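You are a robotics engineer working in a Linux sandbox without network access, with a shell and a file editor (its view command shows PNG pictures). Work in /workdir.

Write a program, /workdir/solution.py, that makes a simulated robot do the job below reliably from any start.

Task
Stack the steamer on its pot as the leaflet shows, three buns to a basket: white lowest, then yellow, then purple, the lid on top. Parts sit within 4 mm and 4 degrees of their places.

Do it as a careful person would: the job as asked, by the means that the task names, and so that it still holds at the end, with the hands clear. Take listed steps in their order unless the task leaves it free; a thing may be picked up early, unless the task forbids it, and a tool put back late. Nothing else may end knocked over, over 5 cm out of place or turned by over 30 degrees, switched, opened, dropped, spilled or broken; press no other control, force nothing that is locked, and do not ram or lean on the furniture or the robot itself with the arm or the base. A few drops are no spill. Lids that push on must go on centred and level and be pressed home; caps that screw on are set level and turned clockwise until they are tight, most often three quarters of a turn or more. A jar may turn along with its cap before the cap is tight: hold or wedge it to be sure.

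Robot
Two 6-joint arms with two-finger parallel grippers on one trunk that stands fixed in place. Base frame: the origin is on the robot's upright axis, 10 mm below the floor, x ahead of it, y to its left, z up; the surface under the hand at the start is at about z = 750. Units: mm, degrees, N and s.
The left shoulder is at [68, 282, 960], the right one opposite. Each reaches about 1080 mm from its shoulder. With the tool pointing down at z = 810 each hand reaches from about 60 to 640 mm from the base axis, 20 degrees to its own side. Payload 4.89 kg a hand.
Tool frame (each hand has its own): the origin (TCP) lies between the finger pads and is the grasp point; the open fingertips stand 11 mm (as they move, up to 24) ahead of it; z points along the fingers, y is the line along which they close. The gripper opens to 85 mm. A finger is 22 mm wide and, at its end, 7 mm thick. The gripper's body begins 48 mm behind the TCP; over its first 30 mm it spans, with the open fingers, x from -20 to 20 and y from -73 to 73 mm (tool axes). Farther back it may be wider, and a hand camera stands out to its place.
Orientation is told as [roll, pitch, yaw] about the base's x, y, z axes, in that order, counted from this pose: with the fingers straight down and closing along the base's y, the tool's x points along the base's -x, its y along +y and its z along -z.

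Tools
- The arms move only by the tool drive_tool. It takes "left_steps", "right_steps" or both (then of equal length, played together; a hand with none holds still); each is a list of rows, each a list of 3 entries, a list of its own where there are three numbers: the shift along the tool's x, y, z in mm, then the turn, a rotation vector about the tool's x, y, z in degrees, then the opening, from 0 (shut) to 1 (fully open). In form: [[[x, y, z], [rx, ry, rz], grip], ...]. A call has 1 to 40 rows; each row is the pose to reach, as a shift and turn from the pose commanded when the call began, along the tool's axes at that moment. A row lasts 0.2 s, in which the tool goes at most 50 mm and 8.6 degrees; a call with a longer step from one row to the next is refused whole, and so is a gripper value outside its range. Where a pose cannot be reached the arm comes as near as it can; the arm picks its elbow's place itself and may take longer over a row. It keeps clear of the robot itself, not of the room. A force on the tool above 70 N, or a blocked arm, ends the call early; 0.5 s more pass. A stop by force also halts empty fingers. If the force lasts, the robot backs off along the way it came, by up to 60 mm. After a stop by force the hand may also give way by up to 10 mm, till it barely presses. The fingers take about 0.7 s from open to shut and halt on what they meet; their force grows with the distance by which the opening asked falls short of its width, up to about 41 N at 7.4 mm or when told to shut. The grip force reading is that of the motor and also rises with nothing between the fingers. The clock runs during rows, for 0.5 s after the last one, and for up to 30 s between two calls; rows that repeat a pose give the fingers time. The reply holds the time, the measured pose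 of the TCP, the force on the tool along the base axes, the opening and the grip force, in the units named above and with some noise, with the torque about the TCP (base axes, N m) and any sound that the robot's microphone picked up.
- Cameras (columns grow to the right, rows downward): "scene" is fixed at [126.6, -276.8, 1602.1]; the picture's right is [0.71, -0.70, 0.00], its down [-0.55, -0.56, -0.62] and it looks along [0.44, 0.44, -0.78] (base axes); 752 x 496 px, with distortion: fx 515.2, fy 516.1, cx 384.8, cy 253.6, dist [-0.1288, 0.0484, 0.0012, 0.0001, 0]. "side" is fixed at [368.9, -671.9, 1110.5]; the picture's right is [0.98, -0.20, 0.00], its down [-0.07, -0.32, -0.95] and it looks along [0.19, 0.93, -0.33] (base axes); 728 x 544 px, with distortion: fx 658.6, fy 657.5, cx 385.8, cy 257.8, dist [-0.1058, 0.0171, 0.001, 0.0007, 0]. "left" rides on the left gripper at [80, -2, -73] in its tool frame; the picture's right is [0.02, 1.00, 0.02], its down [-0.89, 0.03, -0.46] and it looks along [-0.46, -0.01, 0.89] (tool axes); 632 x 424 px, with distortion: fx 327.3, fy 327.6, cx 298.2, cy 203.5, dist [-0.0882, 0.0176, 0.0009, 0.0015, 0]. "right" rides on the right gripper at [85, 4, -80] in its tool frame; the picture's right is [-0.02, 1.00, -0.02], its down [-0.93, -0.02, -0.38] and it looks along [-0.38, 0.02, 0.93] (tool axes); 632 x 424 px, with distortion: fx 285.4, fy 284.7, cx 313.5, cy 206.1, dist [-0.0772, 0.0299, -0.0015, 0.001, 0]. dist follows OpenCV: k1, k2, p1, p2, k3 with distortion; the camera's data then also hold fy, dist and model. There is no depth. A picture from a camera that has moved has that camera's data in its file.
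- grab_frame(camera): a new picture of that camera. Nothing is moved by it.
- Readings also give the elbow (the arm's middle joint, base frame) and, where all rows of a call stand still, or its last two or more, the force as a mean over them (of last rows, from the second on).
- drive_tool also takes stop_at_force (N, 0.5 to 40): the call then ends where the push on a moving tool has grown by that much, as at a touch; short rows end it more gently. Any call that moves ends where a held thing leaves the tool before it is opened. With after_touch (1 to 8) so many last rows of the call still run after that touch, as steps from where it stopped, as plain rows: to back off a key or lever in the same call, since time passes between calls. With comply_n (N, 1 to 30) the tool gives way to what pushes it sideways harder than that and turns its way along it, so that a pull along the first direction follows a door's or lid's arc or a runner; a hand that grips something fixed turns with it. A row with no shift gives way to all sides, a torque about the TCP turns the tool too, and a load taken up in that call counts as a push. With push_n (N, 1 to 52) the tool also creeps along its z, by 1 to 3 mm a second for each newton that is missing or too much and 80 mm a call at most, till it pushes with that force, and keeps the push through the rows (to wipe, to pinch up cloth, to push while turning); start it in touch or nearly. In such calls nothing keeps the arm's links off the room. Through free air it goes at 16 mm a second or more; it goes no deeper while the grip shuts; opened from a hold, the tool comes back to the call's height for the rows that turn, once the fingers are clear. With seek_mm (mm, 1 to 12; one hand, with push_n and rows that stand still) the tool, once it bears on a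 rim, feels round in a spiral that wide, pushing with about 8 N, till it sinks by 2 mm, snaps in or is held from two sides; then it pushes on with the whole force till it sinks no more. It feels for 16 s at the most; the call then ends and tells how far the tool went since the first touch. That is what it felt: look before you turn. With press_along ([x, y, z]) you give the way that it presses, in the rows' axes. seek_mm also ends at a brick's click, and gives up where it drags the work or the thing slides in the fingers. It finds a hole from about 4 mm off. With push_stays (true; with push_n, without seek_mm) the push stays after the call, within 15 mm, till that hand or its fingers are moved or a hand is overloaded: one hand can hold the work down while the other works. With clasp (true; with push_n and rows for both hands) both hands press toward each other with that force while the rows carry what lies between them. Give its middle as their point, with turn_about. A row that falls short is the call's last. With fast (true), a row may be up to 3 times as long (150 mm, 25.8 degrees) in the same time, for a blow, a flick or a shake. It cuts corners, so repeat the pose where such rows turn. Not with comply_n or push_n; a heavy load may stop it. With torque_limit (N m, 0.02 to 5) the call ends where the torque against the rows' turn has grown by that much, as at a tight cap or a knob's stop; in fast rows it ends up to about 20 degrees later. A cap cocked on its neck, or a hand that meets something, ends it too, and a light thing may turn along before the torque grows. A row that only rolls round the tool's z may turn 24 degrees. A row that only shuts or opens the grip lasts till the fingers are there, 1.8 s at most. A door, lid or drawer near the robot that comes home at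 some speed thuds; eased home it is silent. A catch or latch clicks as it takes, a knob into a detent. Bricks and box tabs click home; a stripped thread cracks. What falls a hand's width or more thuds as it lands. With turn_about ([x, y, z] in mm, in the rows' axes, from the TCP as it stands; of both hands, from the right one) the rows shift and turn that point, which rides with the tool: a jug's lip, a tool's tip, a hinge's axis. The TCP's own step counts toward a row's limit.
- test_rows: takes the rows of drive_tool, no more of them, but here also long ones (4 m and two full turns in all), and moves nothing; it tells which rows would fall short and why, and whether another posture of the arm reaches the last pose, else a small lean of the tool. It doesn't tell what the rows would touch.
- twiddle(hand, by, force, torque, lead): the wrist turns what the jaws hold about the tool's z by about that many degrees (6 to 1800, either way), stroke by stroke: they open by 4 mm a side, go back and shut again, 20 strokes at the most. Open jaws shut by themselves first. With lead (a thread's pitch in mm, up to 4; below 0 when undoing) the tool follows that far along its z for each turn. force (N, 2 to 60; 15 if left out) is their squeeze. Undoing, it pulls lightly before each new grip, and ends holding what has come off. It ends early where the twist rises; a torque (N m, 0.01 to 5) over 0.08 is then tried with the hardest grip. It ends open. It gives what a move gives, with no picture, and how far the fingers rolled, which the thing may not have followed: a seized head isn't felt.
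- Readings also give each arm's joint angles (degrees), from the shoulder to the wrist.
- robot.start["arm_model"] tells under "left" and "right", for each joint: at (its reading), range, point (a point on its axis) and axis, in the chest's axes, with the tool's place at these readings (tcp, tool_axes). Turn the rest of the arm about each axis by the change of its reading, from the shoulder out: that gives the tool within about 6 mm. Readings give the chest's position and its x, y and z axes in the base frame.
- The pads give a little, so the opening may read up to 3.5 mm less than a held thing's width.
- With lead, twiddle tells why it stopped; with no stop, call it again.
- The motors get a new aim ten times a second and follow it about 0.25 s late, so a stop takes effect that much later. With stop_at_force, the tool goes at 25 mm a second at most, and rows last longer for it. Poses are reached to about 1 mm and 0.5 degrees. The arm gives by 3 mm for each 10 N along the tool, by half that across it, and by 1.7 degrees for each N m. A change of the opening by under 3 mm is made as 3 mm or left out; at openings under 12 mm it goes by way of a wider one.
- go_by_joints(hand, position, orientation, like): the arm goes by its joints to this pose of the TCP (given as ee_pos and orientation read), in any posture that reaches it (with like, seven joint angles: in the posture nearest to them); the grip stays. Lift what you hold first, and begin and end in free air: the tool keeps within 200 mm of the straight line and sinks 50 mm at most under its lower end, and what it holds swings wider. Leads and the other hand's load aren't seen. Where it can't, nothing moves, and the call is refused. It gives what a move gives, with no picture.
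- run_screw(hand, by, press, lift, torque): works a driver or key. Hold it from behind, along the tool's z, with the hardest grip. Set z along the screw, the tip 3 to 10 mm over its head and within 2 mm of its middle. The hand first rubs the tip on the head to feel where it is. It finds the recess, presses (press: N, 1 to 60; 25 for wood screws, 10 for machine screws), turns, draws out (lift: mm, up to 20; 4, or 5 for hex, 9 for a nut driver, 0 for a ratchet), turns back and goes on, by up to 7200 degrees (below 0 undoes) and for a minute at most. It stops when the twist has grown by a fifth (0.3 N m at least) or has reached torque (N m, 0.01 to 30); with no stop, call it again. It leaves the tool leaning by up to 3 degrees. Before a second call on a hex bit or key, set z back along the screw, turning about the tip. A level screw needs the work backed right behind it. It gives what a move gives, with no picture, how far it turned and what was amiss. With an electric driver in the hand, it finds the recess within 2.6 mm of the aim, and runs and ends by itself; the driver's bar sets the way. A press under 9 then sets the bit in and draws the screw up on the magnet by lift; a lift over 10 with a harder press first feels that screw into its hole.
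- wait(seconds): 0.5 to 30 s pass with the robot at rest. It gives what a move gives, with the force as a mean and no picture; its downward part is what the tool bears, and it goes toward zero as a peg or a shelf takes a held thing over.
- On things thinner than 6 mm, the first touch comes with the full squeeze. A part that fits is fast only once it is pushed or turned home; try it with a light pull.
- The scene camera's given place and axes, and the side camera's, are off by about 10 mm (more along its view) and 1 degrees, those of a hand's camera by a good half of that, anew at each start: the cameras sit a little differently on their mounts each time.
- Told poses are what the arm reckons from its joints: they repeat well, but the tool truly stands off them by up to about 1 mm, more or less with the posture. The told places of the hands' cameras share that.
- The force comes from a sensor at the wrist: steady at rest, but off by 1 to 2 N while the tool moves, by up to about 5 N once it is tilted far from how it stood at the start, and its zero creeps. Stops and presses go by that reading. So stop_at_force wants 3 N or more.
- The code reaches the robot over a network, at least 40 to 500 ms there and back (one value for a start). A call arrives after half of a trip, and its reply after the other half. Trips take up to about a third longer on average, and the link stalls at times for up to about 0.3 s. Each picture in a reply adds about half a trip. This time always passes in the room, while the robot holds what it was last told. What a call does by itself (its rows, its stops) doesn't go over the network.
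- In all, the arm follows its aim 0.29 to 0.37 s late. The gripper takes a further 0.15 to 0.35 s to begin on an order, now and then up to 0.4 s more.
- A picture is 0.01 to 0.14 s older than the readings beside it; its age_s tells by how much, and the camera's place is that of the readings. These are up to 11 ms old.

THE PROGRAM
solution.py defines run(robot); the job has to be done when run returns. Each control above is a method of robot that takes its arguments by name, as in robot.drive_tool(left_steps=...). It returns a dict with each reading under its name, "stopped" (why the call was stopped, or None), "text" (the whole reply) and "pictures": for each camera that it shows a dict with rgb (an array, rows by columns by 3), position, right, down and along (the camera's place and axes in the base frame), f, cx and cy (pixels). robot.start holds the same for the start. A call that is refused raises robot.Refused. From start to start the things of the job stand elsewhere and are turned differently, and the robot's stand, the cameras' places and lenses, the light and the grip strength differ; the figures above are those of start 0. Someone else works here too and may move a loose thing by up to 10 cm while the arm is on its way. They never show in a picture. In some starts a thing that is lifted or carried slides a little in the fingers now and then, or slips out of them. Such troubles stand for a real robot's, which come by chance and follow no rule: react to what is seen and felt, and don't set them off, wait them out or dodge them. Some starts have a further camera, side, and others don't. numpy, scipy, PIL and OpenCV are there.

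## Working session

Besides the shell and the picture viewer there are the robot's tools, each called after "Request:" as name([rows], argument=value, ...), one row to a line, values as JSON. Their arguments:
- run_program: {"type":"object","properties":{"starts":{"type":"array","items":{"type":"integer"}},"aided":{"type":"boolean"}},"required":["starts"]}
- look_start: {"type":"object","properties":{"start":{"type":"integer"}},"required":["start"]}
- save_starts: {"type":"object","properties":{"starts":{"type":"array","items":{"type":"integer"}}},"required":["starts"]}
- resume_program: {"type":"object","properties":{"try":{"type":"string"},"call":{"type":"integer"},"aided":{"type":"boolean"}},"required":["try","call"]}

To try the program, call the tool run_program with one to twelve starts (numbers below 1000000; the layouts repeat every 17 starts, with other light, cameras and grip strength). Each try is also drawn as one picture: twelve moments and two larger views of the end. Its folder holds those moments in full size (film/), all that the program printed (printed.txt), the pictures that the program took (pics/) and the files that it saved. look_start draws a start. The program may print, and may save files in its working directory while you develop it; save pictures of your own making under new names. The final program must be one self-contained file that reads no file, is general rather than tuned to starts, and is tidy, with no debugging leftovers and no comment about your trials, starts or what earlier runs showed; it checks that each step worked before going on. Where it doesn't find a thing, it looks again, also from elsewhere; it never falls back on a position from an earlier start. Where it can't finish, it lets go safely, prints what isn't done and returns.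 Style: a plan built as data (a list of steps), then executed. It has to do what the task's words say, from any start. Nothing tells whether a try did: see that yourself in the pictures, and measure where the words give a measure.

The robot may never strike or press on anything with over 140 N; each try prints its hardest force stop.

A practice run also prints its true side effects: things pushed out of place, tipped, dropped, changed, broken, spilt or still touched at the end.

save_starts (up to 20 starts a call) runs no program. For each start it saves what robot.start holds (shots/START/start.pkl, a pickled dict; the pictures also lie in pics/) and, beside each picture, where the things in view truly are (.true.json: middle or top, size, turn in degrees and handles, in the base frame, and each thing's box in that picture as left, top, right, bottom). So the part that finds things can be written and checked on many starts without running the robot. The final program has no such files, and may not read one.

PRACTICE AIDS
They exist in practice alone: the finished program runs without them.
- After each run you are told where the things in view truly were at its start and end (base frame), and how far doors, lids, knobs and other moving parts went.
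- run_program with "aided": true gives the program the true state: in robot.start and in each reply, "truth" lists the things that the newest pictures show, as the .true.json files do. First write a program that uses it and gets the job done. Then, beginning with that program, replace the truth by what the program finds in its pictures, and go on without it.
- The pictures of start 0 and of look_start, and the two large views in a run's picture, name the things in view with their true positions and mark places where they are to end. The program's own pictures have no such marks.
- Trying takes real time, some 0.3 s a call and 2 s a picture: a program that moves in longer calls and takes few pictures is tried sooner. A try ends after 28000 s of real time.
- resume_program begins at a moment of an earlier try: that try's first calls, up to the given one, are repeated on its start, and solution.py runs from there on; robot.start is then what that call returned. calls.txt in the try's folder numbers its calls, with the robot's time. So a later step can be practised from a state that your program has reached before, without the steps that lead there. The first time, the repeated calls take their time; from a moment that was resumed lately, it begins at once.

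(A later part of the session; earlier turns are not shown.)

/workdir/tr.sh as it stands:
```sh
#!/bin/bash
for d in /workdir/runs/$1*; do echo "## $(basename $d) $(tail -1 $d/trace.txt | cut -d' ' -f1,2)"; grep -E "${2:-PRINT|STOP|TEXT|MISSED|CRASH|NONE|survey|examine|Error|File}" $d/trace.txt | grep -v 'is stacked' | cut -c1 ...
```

Request:
run_program(starts=[300,301,302,303,304,305,306,307,308,309,310,311], aided=true)

```text
start 300: the program ran to its end; ended at 693 s after 366 calls; force stops 0; side effects: none; picture: runs/024_start300/film.png
truly, at the start (base frame, mm): steamer pot middle [611.0, 294.0, 767.0], turned -96.0 degrees; bamboo steamer basket middle [550.0, 458.0, 767.0], turned 118.0 degrees; frozen white bun middle [516.0, 81.0, 746.0], turned -137.0 degrees; frozen white bun middle [741.0, -49.0, 755.0], turned -75.0 degrees; frozen white bun middle [790.0, 45.0, 755.0], turned -4.0 degrees; bamboo steamer basket middle [450.0, 660.0, 766.0], turned 105.0 degrees; frozen yellow bun middle [663.0, -7.0, 755.0], turned 167.0 degrees; frozen yellow bun middle [664.0, 171.0, 755.0], turned -157.0 degrees; frozen yellow bun middle [596.0, -11.0, 755.0], turned 51.0 degrees; bamboo steamer basket middle [712.0, 479.0, 767.0], turned 136.0 degrees; frozen purple bun middle [578.0, -67.0, 755.0], turned 28.0 degrees; frozen purple bun middle [701.0, 127.0, 755.0], turned 168.0 degrees; frozen purple bun middle [761.0, 106.0, 755.0], turned 128.0 degrees; bamboo steamer lid middle [727.0, 662.0, 765.0], turned -104.0 degrees; green bun board middle [671.0, 53.0, 736.0], turned -86.0 degrees; green basket board middle [630.0, 578.0, 735.0], turned -87.0 degrees
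truly, at the end (base frame, mm): steamer pot middle [611.0, 294.0, 767.0], turned -96.0 degrees; bamboo steamer basket middle [610.0, 294.0, 824.0], turned 85.0 degrees; frozen white bun middle [630.0, 321.0, 824.0], turned -113.0 degrees; frozen white bun middle [624.0, 265.0, 824.0], turned 129.0 degrees; frozen white bun middle [578.0, 297.0, 824.0], turned -40.0 degrees; bamboo steamer basket middle [612.0, 294.0, 920.0], turned 84.0 degrees; frozen yellow bun middle [577.0, 298.0, 872.0], turned -153.0 degrees; frozen yellow bun middle [630.0, 321.0, 872.0], turned 167.0 degrees; frozen yellow bun middle [624.0, 264.0, 872.0], turned 45.0 degrees; bamboo steamer basket middle [611.0, 295.0, 872.0], turned 86.0 degrees; frozen purple bun middle [579.0, 298.0, 920.0], turned 47.0 degrees; frozen purple bun middle [631.0, 322.0, 920.0], turned -168.0 degrees; frozen purple bun middle [625.0, 264.0, 920.0], turned -118.0 degrees; bamboo steamer lid middle [612.0, 294.0, 966.0], turned -44.0 degrees; tea towel middle [759.0, -179.0, 756.0], its own corners [[724.0, -107.0, 732.0], [690.0, -185.0, 743.0], [819.0, -229.0, 754.0], [766.0, -233.0, 800.0]], 15% lying open; green bun board middle [671.0, 53.0, 736.0], turned -86.0 degrees

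start 301: the program ran to its end; ended at 729 s after 396 calls; force stops 0; side effects: none; picture: runs/024_start301/film.png
truly, at the start (base frame, mm): steamer pot middle [607.0, 204.0, 767.0], turned -82.0 degrees; bamboo steamer basket middle [692.0, 606.0, 766.0], turned 116.0 degrees; frozen white bun middle [538.0, 95.0, 751.0], turned 178.0 degrees; frozen white bun middle [589.0, 27.0, 753.0], turned 54.0 degrees; frozen white bun middle [694.0, -49.0, 753.0], turned -12.0 degrees; bamboo steamer basket middle [551.0, 381.0, 766.0], turned -100.0 degrees; frozen yellow bun middle [670.0, -97.0, 753.0], turned -60.0 degrees; frozen yellow bun middle [513.0, -149.0, 753.0], turned -94.0 degrees; frozen yellow bun middle [736.0, -145.0, 753.0], turned 1.0 degrees; bamboo steamer basket middle [749.0, 414.0, 766.0], turned -10.0 degrees; frozen purple bun middle [486.0, -26.0, 753.0], turned -121.0 degrees; frozen purple bun middle [586.0, -44.0, 753.0], turned -9.0 degrees; frozen purple bun middle [726.0, 45.0, 753.0], turned 85.0 degrees; bamboo steamer lid middle [516.0, 589.0, 764.0], turned -78.0 degrees; green bun board middle [610.0, -47.0, 735.0], turned -92.0 degrees; tea towel middle [672.0, -286.0, 755.0], its own corners [[645.0, -211.0, 732.0], [603.0, -285.0, 742.0], [726.0, -343.0, 753.0], [673.0, -340.0, 800.0]], 15% lying open
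truly, at the end (base frame, mm): steamer pot middle [607.0, 204.0, 767.0], turned -82.0 degrees; bamboo steamer basket middle [607.0, 203.0, 922.0], turned 99.0 degrees; frozen white bun middle [619.0, 234.0, 824.0], turned -127.0 degrees; frozen white bun middle [574.0, 199.0, 824.0], turned 108.0 degrees; frozen white bun middle [628.0, 177.0, 824.0], turned 85.0 degrees; bamboo steamer basket middle [607.0, 204.0, 824.0], turned -82.0 degrees; frozen yellow bun middle [620.0, 235.0, 873.0], turned -7.0 degrees; frozen yellow bun middle [574.0, 198.0, 873.0], turned -102.0 degrees; frozen yellow bun middle [628.0, 177.0, 873.0], turned 143.0 degrees; bamboo steamer basket middle [607.0, 204.0, 873.0], turned -81.0 degrees; frozen purple bun middle [628.0, 176.0, 922.0], turned -23.0 degrees; frozen purple bun middle [574.0, 198.0, 922.0], turned 28.0 degrees; frozen purple bun middle [620.0, 234.0, 922.0], turned 124.0 degrees; bamboo steamer lid middle [606.0, 203.0, 969.0], turned -83.0 degrees; green bun board middle [608.0, -45.0, 735.0], turned -93.0 degrees; bun steamer leaflet middle [887.0, 80.0, 863.0], turned -91.0 degrees

start 302: the program ran to its end; ended at 811 s after 417 calls; force stops 0; side effects: none; picture: runs/024_start302/film.png
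truly, at the start (base frame, mm): steamer pot middle [616.0, 98.0, 779.0], turned -105.0 degrees; bamboo steamer basket middle [620.0, 283.0, 777.0], turned 148.0 degrees; frozen white bun middle [636.0, -141.0, 763.0], turned -6.0 degrees; frozen white bun middle [702.0, -263.0, 763.0], turned -111.0 degrees; frozen white bun middle [526.0, -240.0, 763.0], turned 137.0 degrees; bamboo steamer basket middle [639.0, 488.0, 777.0], turned 10.0 degrees; frozen yellow bun middle [523.0, -126.0, 763.0], turned 25.0 degrees; frozen yellow bun middle [695.0, -45.0, 763.0], turned 98.0 degrees; frozen yellow bun middle [609.0, -207.0, 763.0], turned -19.0 degrees; bamboo steamer basket middle [801.0, 274.0, 777.0], turned -30.0 degrees; frozen purple bun middle [608.0, -23.0, 763.0], turned 51.0 degrees; frozen purple bun middle [545.0, -31.0, 763.0], turned 102.0 degrees; frozen purple bun middle [691.0, -177.0, 763.0], turned -12.0 degrees; bamboo steamer lid middle [836.0, 462.0, 775.0], turned -100.0 degrees; tea towel middle [645.0, -390.0, 764.0], its own corners [[629.0, -311.0, 740.0], [576.0, -379.0, 751.0], [690.0, -454.0, 762.0], [638.0, -444.0, 808.0]], 15% lying open; green bun board middle [619.0, -144.0, 743.0], turned -100.0 degrees
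truly, at the end (base frame, mm): steamer pot middle [616.0, 98.0, 779.0], turned -105.0 degrees; bamboo steamer basket middle [617.0, 97.0, 840.0], turned 74.0 degrees; frozen white bun middle [642.0, 124.0, 840.0], turned -156.0 degrees; frozen white bun middle [627.0, 63.0, 840.0], turned -6.0 degrees; frozen white bun middle [582.0, 107.0, 840.0], turned 59.0 degrees; bamboo steamer basket middle [617.0, 97.0, 945.0], turned -105.0 degrees; frozen yellow bun middle [582.0, 107.0, 893.0], turned -4.0 degrees; frozen yellow bun middle [643.0, 124.0, 893.0], turned -53.0 degrees; frozen yellow bun middle [627.0, 64.0, 893.0], turned 71.0 degrees; bamboo steamer basket middle [617.0, 98.0, 893.0], turned -105.0 degrees; frozen purple bun middle [642.0, 123.0, 945.0], turned 5.0 degrees; frozen purple bun middle [582.0, 106.0, 945.0], turned -78.0 degrees; frozen purple bun middle [626.0, 62.0, 945.0], turned 78.0 degrees; bamboo steamer lid middle [617.0, 98.0, 996.0], turned -133.0 degrees; green bun board middle [619.0, -144.0, 743.0], turned -100.0 degrees; bun steamer leaflet middle [917.0, -50.0, 872.0], turned -101.0 degrees

start 303: the program ran to its end; ended at 947 s after 421 calls; force stops 0; side effects: none; picture: runs/024_start303/film.png
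truly, at the start (base frame, mm): steamer pot middle [727.0, 154.0, 776.0], turned -83.0 degrees; bamboo steamer basket middle [636.0, 562.0, 775.0], turned 25.0 degrees; frozen white bun middle [733.0, -174.0, 761.0], turned 62.0 degrees; frozen white bun middle [808.0, -70.0, 761.0], turned 92.0 degrees; frozen white bun middle [670.0, -152.0, 761.0], turned -109.0 degrees; bamboo steamer basket middle [894.0, 627.0, 775.0], turned 23.0 degrees; frozen yellow bun middle [669.0, -95.0, 761.0], turned 54.0 degrees; frozen yellow bun middle [734.0, -106.0, 761.0], turned 8.0 degrees; frozen yellow bun middle [869.0, -182.0, 761.0], turned -141.0 degrees; bamboo steamer basket middle [888.0, 356.0, 775.0], turned -25.0 degrees; frozen purple bun middle [745.0, 15.0, 761.0], turned -130.0 degrees; frozen purple bun middle [692.0, -41.0, 761.0], turned -39.0 degrees; frozen purple bun middle [894.0, 37.0, 753.0], turned -126.0 degrees; bamboo steamer lid middle [694.0, 380.0, 773.0], turned -114.0 degrees; green bun board middle [759.0, -89.0, 740.0], turned -90.0 degrees; tea towel middle [802.0, -322.0, 761.0], its own corners [[778.0, -245.0, 737.0], [732.0, -318.0, 748.0], [853.0, -381.0, 759.0], [800.0, -376.0, 805.0]], 15% lying open
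truly, at the end (base frame, mm): steamer pot middle [727.0, 154.0, 776.0], turned -83.0 degrees; bamboo steamer basket middle [727.0, 153.0, 893.0], turned -84.0 degrees; frozen white bun middle [691.0, 150.0, 839.0], turned 98.0 degrees; frozen white bun middle [749.0, 125.0, 839.0], turned -37.0 degrees; frozen white bun middle [741.0, 187.0, 839.0], turned -162.0 degrees; bamboo steamer basket middle [727.0, 155.0, 946.0], turned 96.0 degrees; frozen yellow bun middle [742.0, 187.0, 893.0], turned -89.0 degrees; frozen yellow bun middle [690.0, 150.0, 893.0], turned -31.0 degrees; frozen yellow bun middle [747.0, 124.0, 893.0], turned -105.0 degrees; bamboo steamer basket middle [727.0, 154.0, 839.0], turned -83.0 degrees; frozen purple bun middle [690.0, 150.0, 946.0], turned -94.0 degrees; frozen purple bun middle [749.0, 125.0, 946.0], turned -167.0 degrees; frozen purple bun middle [742.0, 188.0, 946.0], turned -104.0 degrees; bamboo steamer lid middle [728.0, 154.0, 998.0], turned -77.0 degrees; green bun board middle [759.0, -89.0, 740.0], turned -90.0 degrees; bun steamer leaflet middle [1036.0, 48.0, 869.0], turned -94.0 degrees

start 304: the program ran to its end; ended at 1325 s after 627 calls; force stops 0; side effects: none; picture: runs/024_start304/film.png
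truly, at the start (base frame, mm): steamer pot middle [762.0, 76.0, 782.0], turned -119.0 degrees; bamboo steamer basket middle [902.0, 419.0, 781.0], turned 1.0 degrees; frozen white bun middle [632.0, -124.0, 766.0], turned 1.0 degrees; frozen white bun middle [700.0, -63.0, 766.0], turned 108.0 degrees; frozen white bun middle [751.0, -215.0, 766.0], turned 64.0 degrees; bamboo steamer basket middle [1060.0, 354.0, 781.0], turned 10.0 degrees; frozen yellow bun middle [567.0, -59.0, 766.0], turned 3.0 degrees; frozen yellow bun middle [773.0, -68.0, 766.0], turned 60.0 degrees; frozen yellow bun middle [703.0, -255.0, 766.0], turned -148.0 degrees; bamboo steamer basket middle [984.0, 190.0, 781.0], turned -149.0 degrees; frozen purple bun middle [722.0, -120.0, 766.0], turned 100.0 degrees; frozen purple bun middle [616.0, -43.0, 766.0], turned -28.0 degrees; frozen purple bun middle [646.0, -241.0, 766.0], turned 113.0 degrees; bamboo steamer lid middle [821.0, 262.0, 779.0], turned -113.0 degrees; tea towel middle [585.0, -381.0, 766.0], its own corners [[603.0, -302.0, 742.0], [527.0, -342.0, 753.0], [599.0, -457.0, 764.0], [556.0, -426.0, 810.0]], 15% lying open; green bun board middle [661.0, -136.0, 746.0], turned -121.0 degrees
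truly, at the end (base frame, mm): steamer pot middle [764.0, 80.0, 782.0], turned -119.0 degrees; bamboo steamer basket middle [764.0, 76.0, 898.0], turned 60.0 degrees; frozen white bun middle [732.0, 95.0, 845.0], turned -47.0 degrees; frozen white bun middle [795.0, 98.0, 845.0], turned 64.0 degrees; frozen white bun middle [764.0, 41.0, 845.0], turned 66.0 degrees; bamboo steamer basket middle [764.0, 76.0, 952.0], turned 60.0 degrees; frozen yellow bun middle [732.0, 95.0, 898.0], turned -57.0 degrees; frozen yellow bun middle [797.0, 96.0, 898.0], turned 47.0 degrees; frozen yellow bun middle [765.0, 40.0, 898.0], turned -57.0 degrees; bamboo steamer basket middle [764.0, 78.0, 845.0], turned -119.0 degrees; frozen purple bun middle [796.0, 95.0, 952.0], turned 85.0 degrees; frozen purple bun middle [731.0, 94.0, 952.0], turned 92.0 degrees; frozen purple bun middle [764.0, 39.0, 952.0], turned -7.0 degrees; bamboo steamer lid middle [764.0, 76.0, 1004.0], turned -127.0 degrees; green bun board middle [661.0, -136.0, 746.0], turned -121.0 degrees; bun steamer leaflet middle [974.0, -180.0, 874.0], turned -125.0 degrees

start 305: the program ran to its end; ended at 652 s after 332 calls; force stops 0; side effects: none; picture: runs/024_start305/film.png
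truly, at the start (base frame, mm): steamer pot middle [676.0, 65.0, 785.0], turned -91.0 degrees; bamboo steamer basket middle [660.0, 241.0, 784.0], turned 87.0 degrees; frozen white bun middle [625.0, -81.0, 769.0], turned 173.0 degrees; frozen white bun middle [714.0, -285.0, 769.0], turned 73.0 degrees; frozen white bun middle [716.0, -93.0, 769.0], turned 12.0 degrees; bamboo steamer basket middle [707.0, 423.0, 784.0], turned -22.0 degrees; frozen yellow bun middle [529.0, -161.0, 761.0], turned -136.0 degrees; frozen yellow bun middle [582.0, -255.0, 769.0], turned -83.0 degrees; frozen yellow bun middle [642.0, -184.0, 769.0], turned -10.0 degrees; bamboo steamer basket middle [849.0, 221.0, 784.0], turned -33.0 degrees; frozen purple bun middle [734.0, -196.0, 769.0], turned -26.0 degrees; frozen purple bun middle [641.0, -254.0, 769.0], turned 40.0 degrees; frozen purple bun middle [807.0, -103.0, 769.0], turned -39.0 degrees; bamboo steamer lid middle [889.0, 398.0, 782.0], turned -103.0 degrees; tea towel middle [673.0, -443.0, 768.0], its own corners [[660.0, -364.0, 745.0], [605.0, -430.0, 755.0], [716.0, -509.0, 767.0], [664.0, -497.0, 813.0]], 15% lying open; green bun board middle [672.0, -186.0, 748.0], turned -100.0 degrees
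truly, at the end (base frame, mm): steamer pot middle [676.0, 65.0, 785.0], turned -91.0 degrees; bamboo steamer basket middle [676.0, 65.0, 850.0], turned 89.0 degrees; frozen white bun middle [696.0, 98.0, 850.0], turned -143.0 degrees; frozen white bun middle [695.0, 31.0, 850.0], turned -167.0 degrees; frozen white bun middle [638.0, 65.0, 850.0], turned -4.0 degrees; bamboo steamer basket middle [676.0, 64.0, 961.0], turned -91.0 degrees; frozen yellow bun middle [637.0, 65.0, 906.0], turned -152.0 degrees; frozen yellow bun middle [695.0, 31.0, 906.0], turned 21.0 degrees; frozen yellow bun middle [695.0, 98.0, 906.0], turned -131.0 degrees; bamboo steamer basket middle [676.0, 64.0, 906.0], turned -91.0 degrees; frozen purple bun middle [637.0, 65.0, 961.0], turned -27.0 degrees; frozen purple bun middle [695.0, 31.0, 961.0], turned 159.0 degrees; frozen purple bun middle [695.0, 97.0, 961.0], turned 6.0 degrees; bamboo steamer lid middle [676.0, 65.0, 1015.0], turned -133.0 degrees; bun steamer leaflet middle [957.0, -109.0, 877.0], turned -103.0 degrees; green bun board middle [672.0, -186.0, 748.0], turned -100.0 degrees

start 306: the program ran to its end; ended at 2656 s after 1490 calls; force stops 0; side effects: none; picture: runs/024_start306/film.png
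truly, at the start (base frame, mm): steamer pot middle [571.0, 146.0, 787.0], turned -108.0 degrees; bamboo steamer basket middle [743.0, 553.0, 787.0], turned 101.0 degrees; frozen white bun middle [602.0, -69.0, 772.0], turned -79.0 degrees; frozen white bun middle [609.0, -171.0, 772.0], turned -3.0 degrees; frozen white bun middle [582.0, 22.0, 772.0], turned 179.0 degrees; bamboo steamer basket middle [485.0, 524.0, 786.0], turned -159.0 degrees; frozen yellow bun middle [485.0, -64.0, 768.0], turned -52.0 degrees; frozen yellow bun middle [701.0, -79.0, 772.0], turned 97.0 degrees; frozen yellow bun middle [695.0, -176.0, 772.0], turned -27.0 degrees; bamboo steamer basket middle [734.0, 367.0, 787.0], turned 15.0 degrees; frozen purple bun middle [483.0, -202.0, 765.0], turned -72.0 degrees; frozen purple bun middle [529.0, 18.0, 772.0], turned 35.0 degrees; frozen purple bun middle [711.0, 20.0, 772.0], turned -91.0 degrees; bamboo steamer lid middle [554.0, 364.0, 785.0], turned -143.0 degrees; tea towel middle [664.0, -332.0, 774.0], its own corners [[639.0, -256.0, 751.0], [594.0, -329.0, 761.0], [715.0, -391.0, 773.0], [662.0, -386.0, 819.0]], 15% lying open; green bun board middle [619.0, -78.0, 754.0], turned -97.0 degrees
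truly, at the end (base frame, mm): steamer pot middle [570.0, 147.0, 787.0], turned -108.0 degrees; bamboo steamer basket middle [569.0, 149.0, 943.0], turned 72.0 degrees; frozen white bun middle [538.0, 158.0, 845.0], turned -173.0 degrees; frozen white bun middle [577.0, 115.0, 845.0], turned 5.0 degrees; frozen white bun middle [595.0, 170.0, 845.0], turned 71.0 degrees; bamboo steamer basket middle [568.0, 149.0, 894.0], turned -107.0 degrees; frozen yellow bun middle [595.0, 171.0, 894.0], turned 1.0 degrees; frozen yellow bun middle [538.0, 159.0, 894.0], turned 63.0 degrees; frozen yellow bun middle [577.0, 116.0, 894.0], turned 60.0 degrees; bamboo steamer basket middle [569.0, 148.0, 845.0], turned 72.0 degrees; frozen purple bun middle [579.0, 115.0, 943.0], turned -22.0 degrees; frozen purple bun middle [601.0, 172.0, 943.0], turned 49.0 degrees; frozen purple bun middle [542.0, 163.0, 943.0], turned -77.0 degrees; bamboo steamer lid middle [562.0, 352.0, 785.0], turned -116.0 degrees; green basket board middle [656.0, 454.0, 754.0], turned -91.0 degrees; orange t-shirt middle [942.0, 507.0, 782.0], its own corners (two of the hem, then the upper outer ends) [[863.0, 508.0, 751.0], [935.0, 511.0, 751.0], [984.0, 405.0, 751.0], [893.0, 587.0, 751.0]], the middle of its top edge [1024.0, 478.0, 755.0], 21% lying open

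start 307: the program ran to its end; ended at 859 s after 374 calls; force stops 0; side effects: none; picture: runs/024_start307/film.png
truly, at the start (base frame, mm): steamer pot middle [668.0, 146.0, 775.0], turned -96.0 degrees; bamboo steamer basket middle [823.0, 314.0, 774.0], turned 15.0 degrees; frozen white bun middle [566.0, -158.0, 761.0], turned -10.0 degrees; frozen white bun middle [663.0, -49.0, 761.0], turned -51.0 degrees; frozen white bun middle [799.0, -90.0, 761.0], turned 135.0 degrees; bamboo steamer basket middle [682.0, 525.0, 774.0], turned -13.0 degrees; frozen yellow bun middle [648.0, -198.0, 761.0], turned 129.0 degrees; frozen yellow bun middle [683.0, 2.0, 761.0], turned 30.0 degrees; frozen yellow bun middle [798.0, 5.0, 761.0], turned 145.0 degrees; bamboo steamer basket middle [865.0, 503.0, 774.0], turned 125.0 degrees; frozen purple bun middle [550.0, -41.0, 761.0], turned 108.0 degrees; frozen purple bun middle [606.0, 44.0, 761.0], turned -144.0 degrees; frozen purple bun middle [780.0, -173.0, 761.0], turned 156.0 degrees; bamboo steamer lid middle [641.0, 353.0, 772.0], turned -156.0 degrees; green basket board middle [759.0, 416.0, 741.0], turned -102.0 degrees; green bun board middle [672.0, -90.0, 741.0], turned -95.0 degrees
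truly, at the end (base frame, mm): steamer pot middle [668.0, 146.0, 775.0], turned -96.0 degrees; bamboo steamer basket middle [668.0, 145.0, 834.0], turned 84.0 degrees; frozen white bun middle [682.0, 114.0, 834.0], turned 90.0 degrees; frozen white bun middle [688.0, 173.0, 834.0], turned -87.0 degrees; frozen white bun middle [634.0, 149.0, 834.0], turned 22.0 degrees; bamboo steamer basket middle [667.0, 145.0, 885.0], turned -96.0 degrees; frozen yellow bun middle [681.0, 114.0, 885.0], turned -73.0 degrees; frozen yellow bun middle [633.0, 150.0, 885.0], turned 53.0 degrees; frozen yellow bun middle [687.0, 173.0, 885.0], turned 78.0 degrees; bamboo steamer basket middle [667.0, 144.0, 935.0], turned 84.0 degrees; frozen purple bun middle [686.0, 172.0, 935.0], turned -30.0 degrees; frozen purple bun middle [681.0, 112.0, 935.0], turned 121.0 degrees; frozen purple bun middle [632.0, 148.0, 935.0], turned 90.0 degrees; bamboo steamer lid middle [668.0, 145.0, 983.0], turned -148.0 degrees; green bun board middle [672.0, -90.0, 741.0], turned -95.0 degrees; bun steamer leaflet middle [967.0, 13.0, 870.0], turned -99.0 degrees

start 308: the program ran to its end; ended at 722 s after 339 calls; force stops 0; side effects: none; picture: runs/024_start308/film.png
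truly, at the start (base frame, mm): steamer pot middle [811.0, 58.0, 777.0], turned -115.0 degrees; bamboo steamer basket middle [1104.0, 265.0, 777.0], turned 166.0 degrees; frozen white bun middle [688.0, -18.0, 762.0], turned -9.0 degrees; frozen white bun middle [711.0, -315.0, 762.0], turned -120.0 degrees; frozen white bun middle [762.0, -224.0, 762.0], turned 23.0 degrees; bamboo steamer basket middle [989.0, 394.0, 777.0], turned -32.0 degrees; frozen yellow bun middle [606.0, -228.0, 762.0], turned 146.0 degrees; frozen yellow bun middle [556.0, -127.0, 762.0], turned -176.0 degrees; frozen yellow bun middle [787.0, -129.0, 762.0], turned -71.0 degrees; bamboo steamer basket middle [860.0, 264.0, 777.0], turned 26.0 degrees; frozen purple bun middle [518.0, -194.0, 762.0], turned -138.0 degrees; frozen purple bun middle [676.0, -134.0, 762.0], turned 151.0 degrees; frozen purple bun middle [733.0, -92.0, 762.0], turned -112.0 degrees; bamboo steamer lid middle [1007.0, 129.0, 775.0], turned 133.0 degrees; tea towel middle [586.0, -391.0, 764.0], its own corners [[609.0, -314.0, 740.0], [531.0, -349.0, 751.0], [595.0, -469.0, 762.0], [554.0, -435.0, 808.0]], 15% lying open; green bun board middle [678.0, -162.0, 743.0], turned -128.0 degrees
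truly, at the end (base frame, mm): steamer pot middle [811.0, 58.0, 777.0], turned -115.0 degrees; bamboo steamer basket middle [811.0, 58.0, 936.0], turned 63.0 degrees; frozen white bun middle [840.0, 79.0, 836.0], turned 11.0 degrees; frozen white bun middle [815.0, 26.0, 836.0], turned -160.0 degrees; frozen white bun middle [780.0, 73.0, 836.0], turned -122.0 degrees; bamboo steamer basket middle [812.0, 58.0, 886.0], turned -116.0 degrees; frozen yellow bun middle [814.0, 25.0, 886.0], turned 97.0 degrees; frozen yellow bun middle [780.0, 73.0, 886.0], turned -141.0 degrees; frozen yellow bun middle [840.0, 78.0, 886.0], turned -111.0 degrees; bamboo steamer basket middle [812.0, 58.0, 836.0], turned 65.0 degrees; frozen purple bun middle [779.0, 73.0, 936.0], turned -162.0 degrees; frozen purple bun middle [814.0, 24.0, 936.0], turned 96.0 degrees; frozen purple bun middle [839.0, 78.0, 936.0], turned -93.0 degrees; bamboo steamer lid middle [811.0, 58.0, 984.0], turned 153.0 degrees; green bun board middle [678.0, -162.0, 743.0], turned -128.0 degrees; bun steamer leaflet middle [987.0, -215.0, 872.0], turned -128.0 degrees

start 309: the program ran to its end; ended at 660 s after 324 calls; force stops 0; side effects: none; picture: runs/024_start309/film.png
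truly, at the start (base frame, mm): steamer pot middle [663.0, 294.0, 771.0], turned -95.0 degrees; bamboo steamer basket middle [540.0, 488.0, 770.0], turned 56.0 degrees; frozen white bun middle [518.0, 50.0, 748.0], turned -158.0 degrees; frozen white bun middle [781.0, 158.0, 756.0], turned -128.0 degrees; frozen white bun middle [719.0, 38.0, 756.0], turned -94.0 degrees; bamboo steamer basket middle [717.0, 460.0, 770.0], turned -9.0 degrees; frozen yellow bun middle [750.0, -36.0, 756.0], turned -71.0 degrees; frozen yellow bun middle [821.0, 76.0, 756.0], turned -99.0 degrees; frozen yellow bun middle [615.0, 10.0, 756.0], turned 8.0 degrees; bamboo steamer basket middle [729.0, 656.0, 770.0], turned 55.0 degrees; frozen purple bun middle [801.0, -16.0, 756.0], turned -87.0 degrees; frozen purple bun middle [705.0, 155.0, 756.0], turned 28.0 degrees; frozen purple bun middle [617.0, -52.0, 756.0], turned -81.0 degrees; bamboo steamer lid middle [558.0, 660.0, 768.0], turned -17.0 degrees; green bun board middle [707.0, 43.0, 736.0], turned -84.0 degrees; tea towel middle [803.0, -185.0, 756.0], its own corners [[765.0, -114.0, 733.0], [734.0, -194.0, 744.0], [864.0, -234.0, 755.0], [811.0, -239.0, 801.0]], 15% lying open
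truly, at the end (base frame, mm): steamer pot middle [663.0, 294.0, 771.0], turned -95.0 degrees; bamboo steamer basket middle [664.0, 294.0, 884.0], turned 85.0 degrees; frozen white bun middle [679.0, 261.0, 832.0], turned -13.0 degrees; frozen white bun middle [684.0, 322.0, 832.0], turned -177.0 degrees; frozen white bun middle [628.0, 296.0, 832.0], turned -84.0 degrees; bamboo steamer basket middle [663.0, 293.0, 832.0], turned -95.0 degrees; frozen yellow bun middle [680.0, 262.0, 884.0], turned 0.0 degrees; frozen yellow bun middle [685.0, 323.0, 884.0], turned -15.0 degrees; frozen yellow bun middle [627.0, 296.0, 884.0], turned 63.0 degrees; bamboo steamer basket middle [663.0, 293.0, 936.0], turned 85.0 degrees; frozen purple bun middle [628.0, 296.0, 936.0], turned 28.0 degrees; frozen purple bun middle [683.0, 323.0, 936.0], turned -36.0 degrees; frozen purple bun middle [679.0, 261.0, 936.0], turned 65.0 degrees; bamboo steamer lid middle [664.0, 294.0, 986.0], turned -35.0 degrees; green bun board middle [707.0, 43.0, 736.0], turned -84.0 degrees; tea towel middle [803.0, -185.0, 756.0], its own corners [[765.0, -114.0, 733.0], [734.0, -194.0, 744.0], [864.0, -234.0, 755.0], [811.0, -239.0, 801.0]], 15% lying open

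start 310: the program ran to its end; ended at 776 s after 394 calls; force stops 0; side effects: none; picture: runs/024_start310/film.png
truly, at the start (base frame, mm): steamer pot middle [818.0, 145.0, 788.0], turned -144.0 degrees; bamboo steamer basket middle [865.0, 309.0, 788.0], turned 15.0 degrees; frozen white bun middle [517.0, 95.0, 765.0], turned 158.0 degrees; frozen white bun middle [555.0, -174.0, 769.0], turned 160.0 degrees; frozen white bun middle [773.0, -88.0, 773.0], turned -174.0 degrees; bamboo steamer basket middle [924.0, 510.0, 788.0], turned -139.0 degrees; frozen yellow bun middle [717.0, -143.0, 773.0], turned -75.0 degrees; frozen yellow bun middle [719.0, -18.0, 773.0], turned -13.0 degrees; frozen yellow bun middle [673.0, -201.0, 773.0], turned 9.0 degrees; bamboo steamer basket middle [1020.0, 222.0, 788.0], turned -56.0 degrees; frozen purple bun middle [511.0, -109.0, 769.0], turned 161.0 degrees; frozen purple bun middle [693.0, -86.0, 773.0], turned 16.0 degrees; frozen purple bun middle [630.0, -55.0, 773.0], turned 178.0 degrees; bamboo steamer lid middle [1124.0, 387.0, 786.0], turned -111.0 degrees; tea towel middle [589.0, -310.0, 773.0], its own corners [[610.0, -232.0, 750.0], [533.0, -270.0, 760.0], [601.0, -387.0, 772.0], [559.0, -355.0, 818.0]], 15% lying open; green bun board middle [681.0, -102.0, 753.0], turned -127.0 degrees
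truly, at the end (base frame, mm): steamer pot middle [818.0, 145.0, 788.0], turned -144.0 degrees; bamboo steamer basket middle [819.0, 146.0, 849.0], turned 36.0 degrees; frozen white bun middle [797.0, 175.0, 849.0], turned 118.0 degrees; frozen white bun middle [804.0, 114.0, 849.0], turned -88.0 degrees; frozen white bun middle [855.0, 150.0, 849.0], turned -66.0 degrees; bamboo steamer basket middle [819.0, 146.0, 954.0], turned -144.0 degrees; frozen yellow bun middle [853.0, 150.0, 902.0], turned 21.0 degrees; frozen yellow bun middle [797.0, 175.0, 902.0], turned -82.0 degrees; frozen yellow bun middle [804.0, 113.0, 902.0], turned 15.0 degrees; bamboo steamer basket middle [818.0, 146.0, 902.0], turned -143.0 degrees; frozen purple bun middle [805.0, 115.0, 954.0], turned -91.0 degrees; frozen purple bun middle [854.0, 149.0, 954.0], turned -118.0 degrees; frozen purple bun middle [798.0, 175.0, 954.0], turned 153.0 degrees; bamboo steamer lid middle [818.0, 145.0, 1004.0], turned -121.0 degrees; green bun board middle [681.0, -102.0, 753.0], turned -127.0 degrees; bun steamer leaflet middle [976.0, -122.0, 882.0], turned -127.0 degrees

start 311: the program ran to its end; ended at 3067 s after 1532 calls; force stops 0; side effects: none; picture: runs/024_start311/film.png
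truly, at the start (base frame, mm): steamer pot middle [622.0, 191.0, 776.0], turned -88.0 degrees; bamboo steamer basket middle [606.0, 372.0, 774.0], turned 13.0 degrees; frozen white bun middle [428.0, -12.0, 751.0], turned -85.0 degrees; frozen white bun middle [602.0, -71.0, 760.0], turned 37.0 degrees; frozen white bun middle [586.0, -154.0, 760.0], turned 158.0 degrees; bamboo steamer basket middle [498.0, 530.0, 774.0], turned 80.0 degrees; frozen yellow bun middle [766.0, 70.0, 760.0], turned -141.0 degrees; frozen yellow bun middle [655.0, -158.0, 760.0], turned 160.0 degrees; frozen yellow bun middle [724.0, -141.0, 760.0], turned 139.0 degrees; bamboo steamer basket middle [789.0, 411.0, 774.0], turned -8.0 degrees; frozen purple bun middle [735.0, -83.0, 760.0], turned -84.0 degrees; frozen purple bun middle [664.0, -40.0, 760.0], turned 159.0 degrees; frozen purple bun middle [703.0, 56.0, 760.0], turned 114.0 degrees; bamboo steamer lid middle [739.0, 609.0, 772.0], turned -134.0 degrees; green bun board middle [668.0, -55.0, 738.0], turned -90.0 degrees; tea towel middle [740.0, -292.0, 758.0], its own corners [[710.0, -217.0, 735.0], [670.0, -294.0, 745.0], [795.0, -346.0, 756.0], [742.0, -346.0, 803.0]], 15% lying open
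truly, at the end (base frame, mm): steamer pot middle [609.0, 181.0, 776.0], turned -86.0 degrees; bamboo steamer basket middle [609.0, 179.0, 842.0], turned -87.0 degrees; frozen white bun middle [570.0, 178.0, 842.0], turned -113.0 degrees; frozen white bun middle [626.0, 210.0, 842.0], turned 11.0 degrees; frozen white bun middle [631.0, 150.0, 842.0], turned -170.0 degrees; bamboo steamer basket middle [609.0, 186.0, 957.0], turned 99.0 degrees; frozen yellow bun middle [624.0, 206.0, 898.0], turned -109.0 degrees; frozen yellow bun middle [621.0, 155.0, 898.0], turned -163.0 degrees; frozen yellow bun middle [565.0, 184.0, 898.0], turned 83.0 degrees; bamboo steamer basket middle [608.0, 178.0, 898.0], turned -87.0 degrees; frozen purple bun middle [778.0, 199.0, 751.0], turned -42.0 degrees; frozen purple bun middle [588.0, 176.0, 958.0], turned -147.0 degrees; frozen purple bun middle [611.0, 244.0, 954.0], turned -45.0 degrees; bamboo steamer lid middle [739.0, 608.0, 772.0], turned -144.0 degrees; green bun board middle [668.0, -55.0, 738.0], turned -90.0 degrees; bun steamer leaflet middle [938.0, 76.0, 866.0], turned -90.0 degrees
```

```bash
cd /workdir && ./tr.sh 024 'PRINT|STOP|TEXT|MISSED|CRASH' 150 32
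```

```text
## 024_start300 366 692s
305 603s STOP stopped in row 12 (left hand): the held thing left the tool; the commanded pose is now the measured one
306 605s PRINT lid on tier 4: the left hand was stopped: stopped in row 12 (left hand): the held thing left the tool; the commanded pose is now the me
357 681s PRINT grain False (1, 0.32, 0.32)
## 024_start301 396 729s
99 174s MISSED white [ 2.5 -4.5 -0.3] 0.96  | err [ 0.2  0.5 -0.3] tilt 0.0/0
335 642s STOP stopped in row 12 (left hand): the held thing left the tool; the commanded pose is now the measured one
335 642s TEXT heard: thud
336 644s PRINT lid on tier 4: the left hand was stopped: stopped in row 12 (left hand): the held thing left the tool; the commanded pose is now the me
387 718s PRINT grain False (0, 0.43, 0.43)
## 024_start302 417 811s
356 721s STOP stopped in row 6 (left hand): the held thing left the tool; the commanded pose is now the measured one
357 722s PRINT lid on tier 4: the left hand was stopped: stopped in row 6 (left hand): the held thing left the tool; the commanded pose is now the mea
408 799s PRINT grain False (0, 0.51, 0.51)
## 024_start303 421 947s
83 170s PRINT white bun in basket 1: the part is no longer where it was
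412 933s PRINT grain False (0, 0.45, 0.45)
## 024_start304 627 1324s
123 245s STOP stopped in row 6 (right hand): the held thing left the tool; the commanded pose is now the measured one
124 246s PRINT white bun in basket 1: the right hand was stopped: stopped in row 6 (right hand): the held thing left the tool; the commanded pose is n
190 392s PRINT white bun in basket 1: the fingers met something on the way down
228 464s PRINT white bun in basket 1: the fingers met something on the way down
267 539s PRINT white bun in basket 1: the fingers met something on the way down
305 609s PRINT white bun in basket 1: the fingers met something on the way down
618 1311s PRINT grain False (0, 0.53, 0.53)
## 024_start305 332 652s
323 640s PRINT grain False (0, 0.54, 0.54)
## 024_start306 1490 2656s
122 221s PRINT white bun in basket 1: the fingers closed to 0 mm
364 679s PRINT lid on tier 4: the top of the stack was not seen
418 770s PRINT lid on tier 4: nothing bears the part
472 861s PRINT lid on tier 4: nothing bears the part
526 952s PRINT lid on tier 4: nothing bears the part
580 1044s PRINT lid on tier 4: nothing bears the part
636 1137s PRINT grain True (8, 0.13, -0.05)
637 1139s PRINT lid on tier 4: the lid jolted as it landed
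691 1228s PRINT lid on tier 4: nothing bears the part
745 1320s PRINT lid on tier 4: nothing bears the part
799 1411s PRINT lid on tier 4: nothing bears the part
853 1502s PRINT lid on tier 4: nothing bears the part
909 1593s PRINT grain True (19, 0.49, 0.03)
910 1595s PRINT lid on tier 4: the lid jolted as it landed
948 1655s MISSED basket [-0.1  0.1  0.1] 0.87 4.81 | err [-0.1 -0.4  0.9] tilt 0.5/0 yaw 0.7
969 1691s MISSED purple [ 6.2  2.9 -0.4] 0.94  | err [-0.5  0.   0.5] tilt 0.0/0
969 1691s MISSED purple [ 6.1  0.2 -0.2] 0.93  | err [-0.1 -0.6  0.7] tilt 0.0/0
981 1717s PRINT purple bun in basket 3: the part met something on the way down
1019 1779s MISSED purple [ 6.1  0.3 -0. ] 0.94  | err [-0.  -0.4  1. ] tilt 0.0/0
1019 1779s MISSED purple [ 5.5  3.1 -0.1] 0.91  | err [-0.1  0.3  0.9] tilt 0.0/0
1031 1808s PRINT purple bun in basket 3: the part met something on the way down
1069 1871s MISSED purple [6.2 0.3 0.1] 0.90  | err [-0.  -0.2  0.9] tilt 0.0/0
1069 1871s MISSED purple [ 5.7  2.6 -0.4] 0.89  | err [-0.1 -0.   0.5] tilt 0.0/0
1081 1900s PRINT purple bun in basket 3: the part met something on the way down
1119 1963s MISSED purple [ 6.3  0.3 -0.2] 0.95  | err [ 0.1 -0.3  0.7] tilt 0.0/0
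1119 1963s MISSED purple [ 5.6  2.5 -0.3] 0.93  | err [-0.2 -0.3  0.7] tilt 0.0/0
1131 1992s PRINT purple bun in basket 3: the part met something on the way down
1169 2054s MISSED purple [ 6.1  2.4 -0.4] 0.94  | err [-0.7 -0.2  0.5] tilt 0.0/0
1169 2054s MISSED purple [6.2 0.4 0.2] 0.91  | err [-0.1 -0.   1. ] tilt 0.0/0
1181 2083s PRINT purple bun in basket 3: the part met something on the way down
1219 2148s MISSED purple [ 6.6  2.5 -0.3] 0.96  | err [-0.2 -0.4  0.7] tilt 0.0/0
1219 2148s MISSED purple [ 6.4  0.5 -0.1] 0.91  | err [ 0.1 -0.3  0.9] tilt 0.0/0
## 024_start307 374 859s
365 844s PRINT grain False (0, 0.53, 0.53)
## 024_start308 339 722s
215 461s MISSED yellow [ 2.6  1.1 -2.5] 0.89  | err [ 1.9  0.6 -1.4] tilt 0.0/0
330 708s PRINT grain False (0, 0.48, 0.48)
## 024_start309 324 660s
315 648s PRINT grain False (0, 0.58, 0.58)
## 024_start310 394 776s
299 629s PRINT lid on tier 4: the part is no longer where it was
334 683s PRINT lid on tier 4: the part is no longer where it was
385 763s PRINT grain False (0, 0.53, 0.53)
## 024_start311 1532 3067s
324 702s PRINT grain True (-10, 0.48, 0.0)
325 704s PRINT lid on tier 4: the lid jolted as it landed
363 776s MISSED basket [ 0.8 -0.2 -0.1] 0.82 -4.25 | err [ 0.3  0.2 -0.5] tilt 1.2/0 yaw -0.4
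384 818s MISSED basket [2.2 3.3 2.6] 0.83 -0.27 | err [ 0.6  0.2 -0.7] tilt 2.1/2 yaw 0.6
405 856s MISSED purple [  4.7 -16.3   4.4] 0.80  | err [-0.4  1.3  3.6] tilt 0.0/0
420 893s PRINT purple bun in basket 3: the fingers met something on the way down
453 945s MISSED purple [  4.9 -16.5   3.7] 0.76  | err [-0.3  1.2  3. ] tilt 0.0/0
482 1015s MISSED purple [  5.8 -17.2   1.7] 0.70  | err [0.  0.1 1.7] tilt 0.0/0
511 1080s MISSED purple [  5.5 -16.6   2.7] 0.72  | err [0.2 1.1 2.1] tilt 0.0/0
526 1120s PRINT purple bun in basket 3: the fingers closed to 52 mm
559 1172s MISSED purple [  7.1 -16.7   2.7] 0.79  | err [-0.4  1.2  2. ] tilt 0.0/0
573 1212s PRINT purple bun in basket 3: the fingers closed to 51 mm
606 1266s MISSED purple [  8.1 -16.3   2.7] 0.79  | err [-0.2  1.1  2.2] tilt 0.0/0
627 1322s PRINT purple bun in basket 3: the top of the stack was not seen
665 1391s MISSED basket [-0.4  0.5  3.3] 0.87 0.32 | err [ 0.1  0.8 -0.2] tilt 5.1/4 yaw 0.2
686 1431s MISSED basket [ 1.3 -1.7  1.8] 0.86 -0.35 | err [ 0.5  0.6 -0.6] tilt 3.9/3 yaw 0.6
707 1467s MISSED basket [ 1.5 -0.9  1.7] 0.83 -0.76 | err [-0.3  0.3 -0.7] tilt 3.5/3 yaw 0.2
728 1503s MISSED purple [  9.4 -15.2   3.1] 0.80  | err [-0.9  1.3  2.7] tilt 0.0/0
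743 1543s PRINT purple bun in basket 3: the fingers closed to 51 mm
776 1595s MISSED purple [  9.1 -15.4   3.8] 0.78  | err [-1.5  1.3  3.4] tilt 0.0/0
791 1634s PRINT purple bun in basket 3: the fingers closed to 51 mm
824 1686s MISSED purple [  8.3 -16.2   3.4] 0.72  | err [-0.7  1.3  2.8] tilt 0.0/0
840 1728s PRINT purple bun in basket 3: the fingers closed to 51 mm
873 1780s MISSED basket [ 0.5 -0.3  0.3] 0.84 -2.95 | err [ 0.2  0.7 -0.4] tilt 1.1/0 yaw 0.7
894 1819s MISSED purple [  9.8 -15.2   3.6] 0.78  | err [-1.1  0.4  3.2] tilt 0.0/0
909 1859s TEXT heard: thud
915 1874s PRINT purple bun in basket 3: the top of the stack was not seen
953 1945s MISSED basket [-10.2  -2.5   3. ] 0.80 -6.04 | err [ 0.3  0.4 -0.4] tilt 2.5/3 yaw 0.6
968 1973s PRINT purple bun in basket 3: the part does not go home
1007 2047s MISSED basket [-10.5  -2.3   3.1] 0.84 -3.91 | err [-0.1  0.6 -0.3] tilt 2.3/4 yaw -0.3
1022 2075s PRINT basket on tier 3: the part does not go home
1061 2149s MISSED basket [-11.7  -2.3   2.7] 0.83 -2.19 | err [-0.1  0.6 -0.7] tilt 3.2/4 yaw 0.5
```

```bash
cd /workdir && awk '$1>=335 && $1<=472' runs/024_start306/trace.txt | cut -c1-170
```

```text
335 623s feel False [ 0.3 -0.  -0.3] [-0.2  0.2  0.1]
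336 625s grip 0.00 40.00 41.30 [ 0.1  0.  -0.5]
339 632s hold [0.6 0.1 0.1] [-0.  0. -0.] 0.59 | err [ 0.4 -0.3  0.4] tilt 0.3/0
339 632s  again basket [-0.5 -0.2 -0.9] 0.76 | err [-1.2 -0.   0.4] tilt 1.3/0 yaw 0.7
341 636s feel False [ 0.  -0.1 -0.1] [-0.1 -0.3  0.1]
343 641s feel True [0.1 0.3 9.1] [-0.6 -0.6  0.2]
344 643s grip 47.50 48.10 0.00 [ 0.   0.3 -0.4]
349 650s  again basket [0.4 0.1 0.8] 0.83 | err [-0.6  0.2  1.2] tilt 0.1/0 yaw 0.1
349 650s sits basket [0.4 0.1 0.8] 0.83 0.15 | err [-0.6  0.2  1.2] tilt 0.1/0 yaw 0.1
349 650s sits purple [-0.2 -0.5  0.5] 0.98  | err [-0.5 -0.6  1.6] tilt 0.0/0
349 650s sits purple [ 0.  -0.2  1.8] 0.94  | err [-0.8 -0.5  2.9] tilt 0.0/0
349 650s sits purple [-0.4  0.1  2.1] 0.85  | err [-0.9  0.1  3.3] tilt 0.0/0
350 653s aside right [ 680. -140. 1071.] 189 0
354 658s  again basket [-0.1  0.  -0.2] 0.87 | err [-0.6  0.3  1. ] tilt 0.4/0 yaw 0.0
354 658s sits basket [-0.1  0.  -0.2] 0.87 0.09 | err [-0.6  0.3  1. ] tilt 0.4/0 yaw 0.0
354 658s sits purple [ 0.2 -0.4  0.2] 0.94  | err [-0.3 -0.4  1.2] tilt 0.0/0
354 658s sits purple [0.6 0.3 0.2] 0.90  | err [-0.3  0.2  1.2] tilt 0.0/0
354 658s sits purple [-0.8  0.2  3. ] 0.87  | err [-1.5  0.3  3.9] tilt 0.0/0
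354 658s ==  lid on tier 4 0.00
354 658s choose [553. 364. 797.] left 29 [  0.  40. -30.] [  0.  40. -18.]
356 662s  again lid [ 0.4 -0.4  0.6] 0.87 | err [-0.3 -0.3  1.7] tilt 0.1/0
356 662s approach [553.7 363.7 797.3] | err [-0.3 -0.3  1.7] tilt 0.1/0
358 666s feel False [-0.6 -0.1  0.1] [-0.6  0.5 -0.1]
359 668s grip 0.00 26.50 41.70 [ 0.2 -0.2  0.1]
361 675s aside right [ 680.  -69. 1070.] 89 0
363 679s hold [-4.   0.1  4.5] [-2.2 -2.2 -1.8] 0.77 | err [ 1.   1.1 -3.9] tilt 4.1/0
364 679s  again basket NONE
364 679s PRINT lid on tier 4: the top of the stack was not seen
365 681s grip 85.00 85.30 0.00 [-0.1  0.1  0. ]
368 690s feel False [ 0.3  0.2 -0.7] [0.5 0.1 0. ]
369 693s feel True [ 0.7 -0.4 21.1] [0.4 0.3 0. ]
370 695s grip 52.50 52.80 0.10 [-0.3  0.   1.2]
372 699s grip 60.80 60.80 0.00 [-0.2  0.3 -0.2]
390 723s aside right [ 740. -211. 1070.] 166 0
398 731s  again lid NONE
398 731s  again basket [ 0.4 -0.  -0.3] 0.80 | err [-0.3  0.3  0.7] tilt 0.1/0 yaw 0.0
398 731s survey 750.00 943 [570.5 146.2 751.3] l 563
402 740s  again basket [-0.4  0.  -0. ] 0.88 | err [-0.5  0.3  0.7] tilt 0.6/0 yaw -0.0
402 740s sits basket [-0.4  0.  -0. ] 0.88 0.07 | err [-0.5  0.3  0.7] tilt 0.6/0 yaw -0.0
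402 740s sits purple [ 0.4 -0.5 -0.4] 0.93  | err [ 0.1 -0.5  0.3] tilt 0.0/0
402 740s sits purple [-0.7  0.1  3.2] 0.85  | err [-1.3  0.2  3.8] tilt 0.0/0
402 740s sits purple [ 0.8  0.2 -0.7] 0.85  | err [-0.2 -0.  -0.1] tilt 0.0/0
402 740s ==  lid on tier 4 0.00
402 740s choose [555. 362. 797.] left 29 [ -0.  41. -30.] [  0.  40. -18.]
404 744s  again lid [-0.3  0.4  0.2] 0.88 | err [ 0.4 -0.3  1.9] tilt 0.1/0
404 744s approach [554.4 362.7 797.5] | err [ 0.4 -0.3  1.9] tilt 0.1/0
406 748s feel False [ 0.2  0.4 -0.4] [ 0.3 -0.1  0.1]
407 750s grip 0.00 26.50 42.20 [0.1 0.3 0.2]
409 756s aside right [ 680.  -70. 1069.] 89 0
411 760s hold [-5.9  0.6  9.5] [-0.1 -0.7 -0. ] 0.86 | err [-1.4  0.7 -9.5] tilt 1.5/1
412 760s  again basket NONE
414 764s feel False [ 0. -0. -0.] [-0.2  0.1 -0.3]
415 764s hold [-0.4  0.1 -0.1] [-0.1 -0.  -0.1] 0.90 | err [-1.1  1.1 -9.4] tilt 0.0/1
418 770s feel False [ 0.5  0.1 -0.2] [0.  0.2 0.1]
418 770s PRINT lid on tier 4: nothing bears the part
419 771s grip 85.00 85.30 0.10 [0.6 0.1 0.3]
422 780s feel False [ 0.6  0.2 -0. ] [-0.7 -0.6  0.3]
423 784s feel True [-0.  -0.  13.5] [-0.3  0.3  0.9]
424 786s grip 52.50 52.80 0.00 [-0.1  0.2 -0.3]
426 790s grip 60.80 60.80 0.20 [-0.2 -0.3  0.1]
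444 814s aside right [ 739. -210. 1071.] 205 0
452 822s  again lid NONE
452 822s  again basket [ 0.2 -0.1  0.4] 0.78 | err [-0.4  0.2  1. ] tilt 0.1/0 yaw 0.1
452 822s survey 750.00 943 [570.5 146.2 751.7] l 560
456 831s  again basket [-0.2  0.2 -0.4] 0.85 | err [-0.6  0.4  0.7] tilt 0.6/0 yaw -0.0
456 831s sits basket [-0.2  0.2 -0.4] 0.85 0.08 | err [-0.6  0.4  0.7] tilt 0.6/0 yaw -0.0
456 831s sits purple [ 0.5 -0.4 -0.5] 0.96  | err [ 0.1 -0.3  0.2] tilt 0.0/0
456 831s sits purple [ 0.6  0.2 -0. ] 0.85  | err [-0.3  0.1  0.6] tilt 0.0/0
456 831s sits purple [-0.7  0.1  3. ] 0.82  | err [-1.4  0.3  3.6] tilt 0.0/0
456 831s ==  lid on tier 4 0.00
456 831s choose [556. 362. 797.] left 29 [  0.  41. -30.] [  0.  40. -18.]
458 835s  again lid [-0.2  0.2  0. ] 0.89 | err [ 0.6 -0.1  1.7] tilt 0.0/0
458 835s approach [555.6 361.9 797.3] | err [ 0.6 -0.1  1.7] tilt 0.0/0
460 839s feel False [-0.1  0.2  0.1] [-0.1 -0.2 -0.3]
461 841s grip 0.00 26.50 41.60 [-0.1  0.3  0.4]
463 847s aside right [ 680.  -70. 1070.] 89 0
465 852s hold [-6.1  0.4  9.7] [-0.1 -0.7 -0.1] 0.90 | err [-0.7  0.5 -9.5] tilt 0.4/0
466 852s  again basket [ 1.1 -2.2  0.7] 0.66 | err [ 0.5 -1.8  1.3] tilt 0.2/0 yaw 47.1
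468 855s feel False [-0.2 -0.  -0.3] [-0.4 -0.1  0.5]
469 855s hold [-0.4 -0.1  0.2] [0.4 0.1 0.3] 0.91 | err [-0.6  1.  -9.9] tilt 0.5/1
472 861s feel False [-0. -0.  0.] [ 1.  -0.5  0. ]
472 861s PRINT lid on tier 4: nothing bears the part
```

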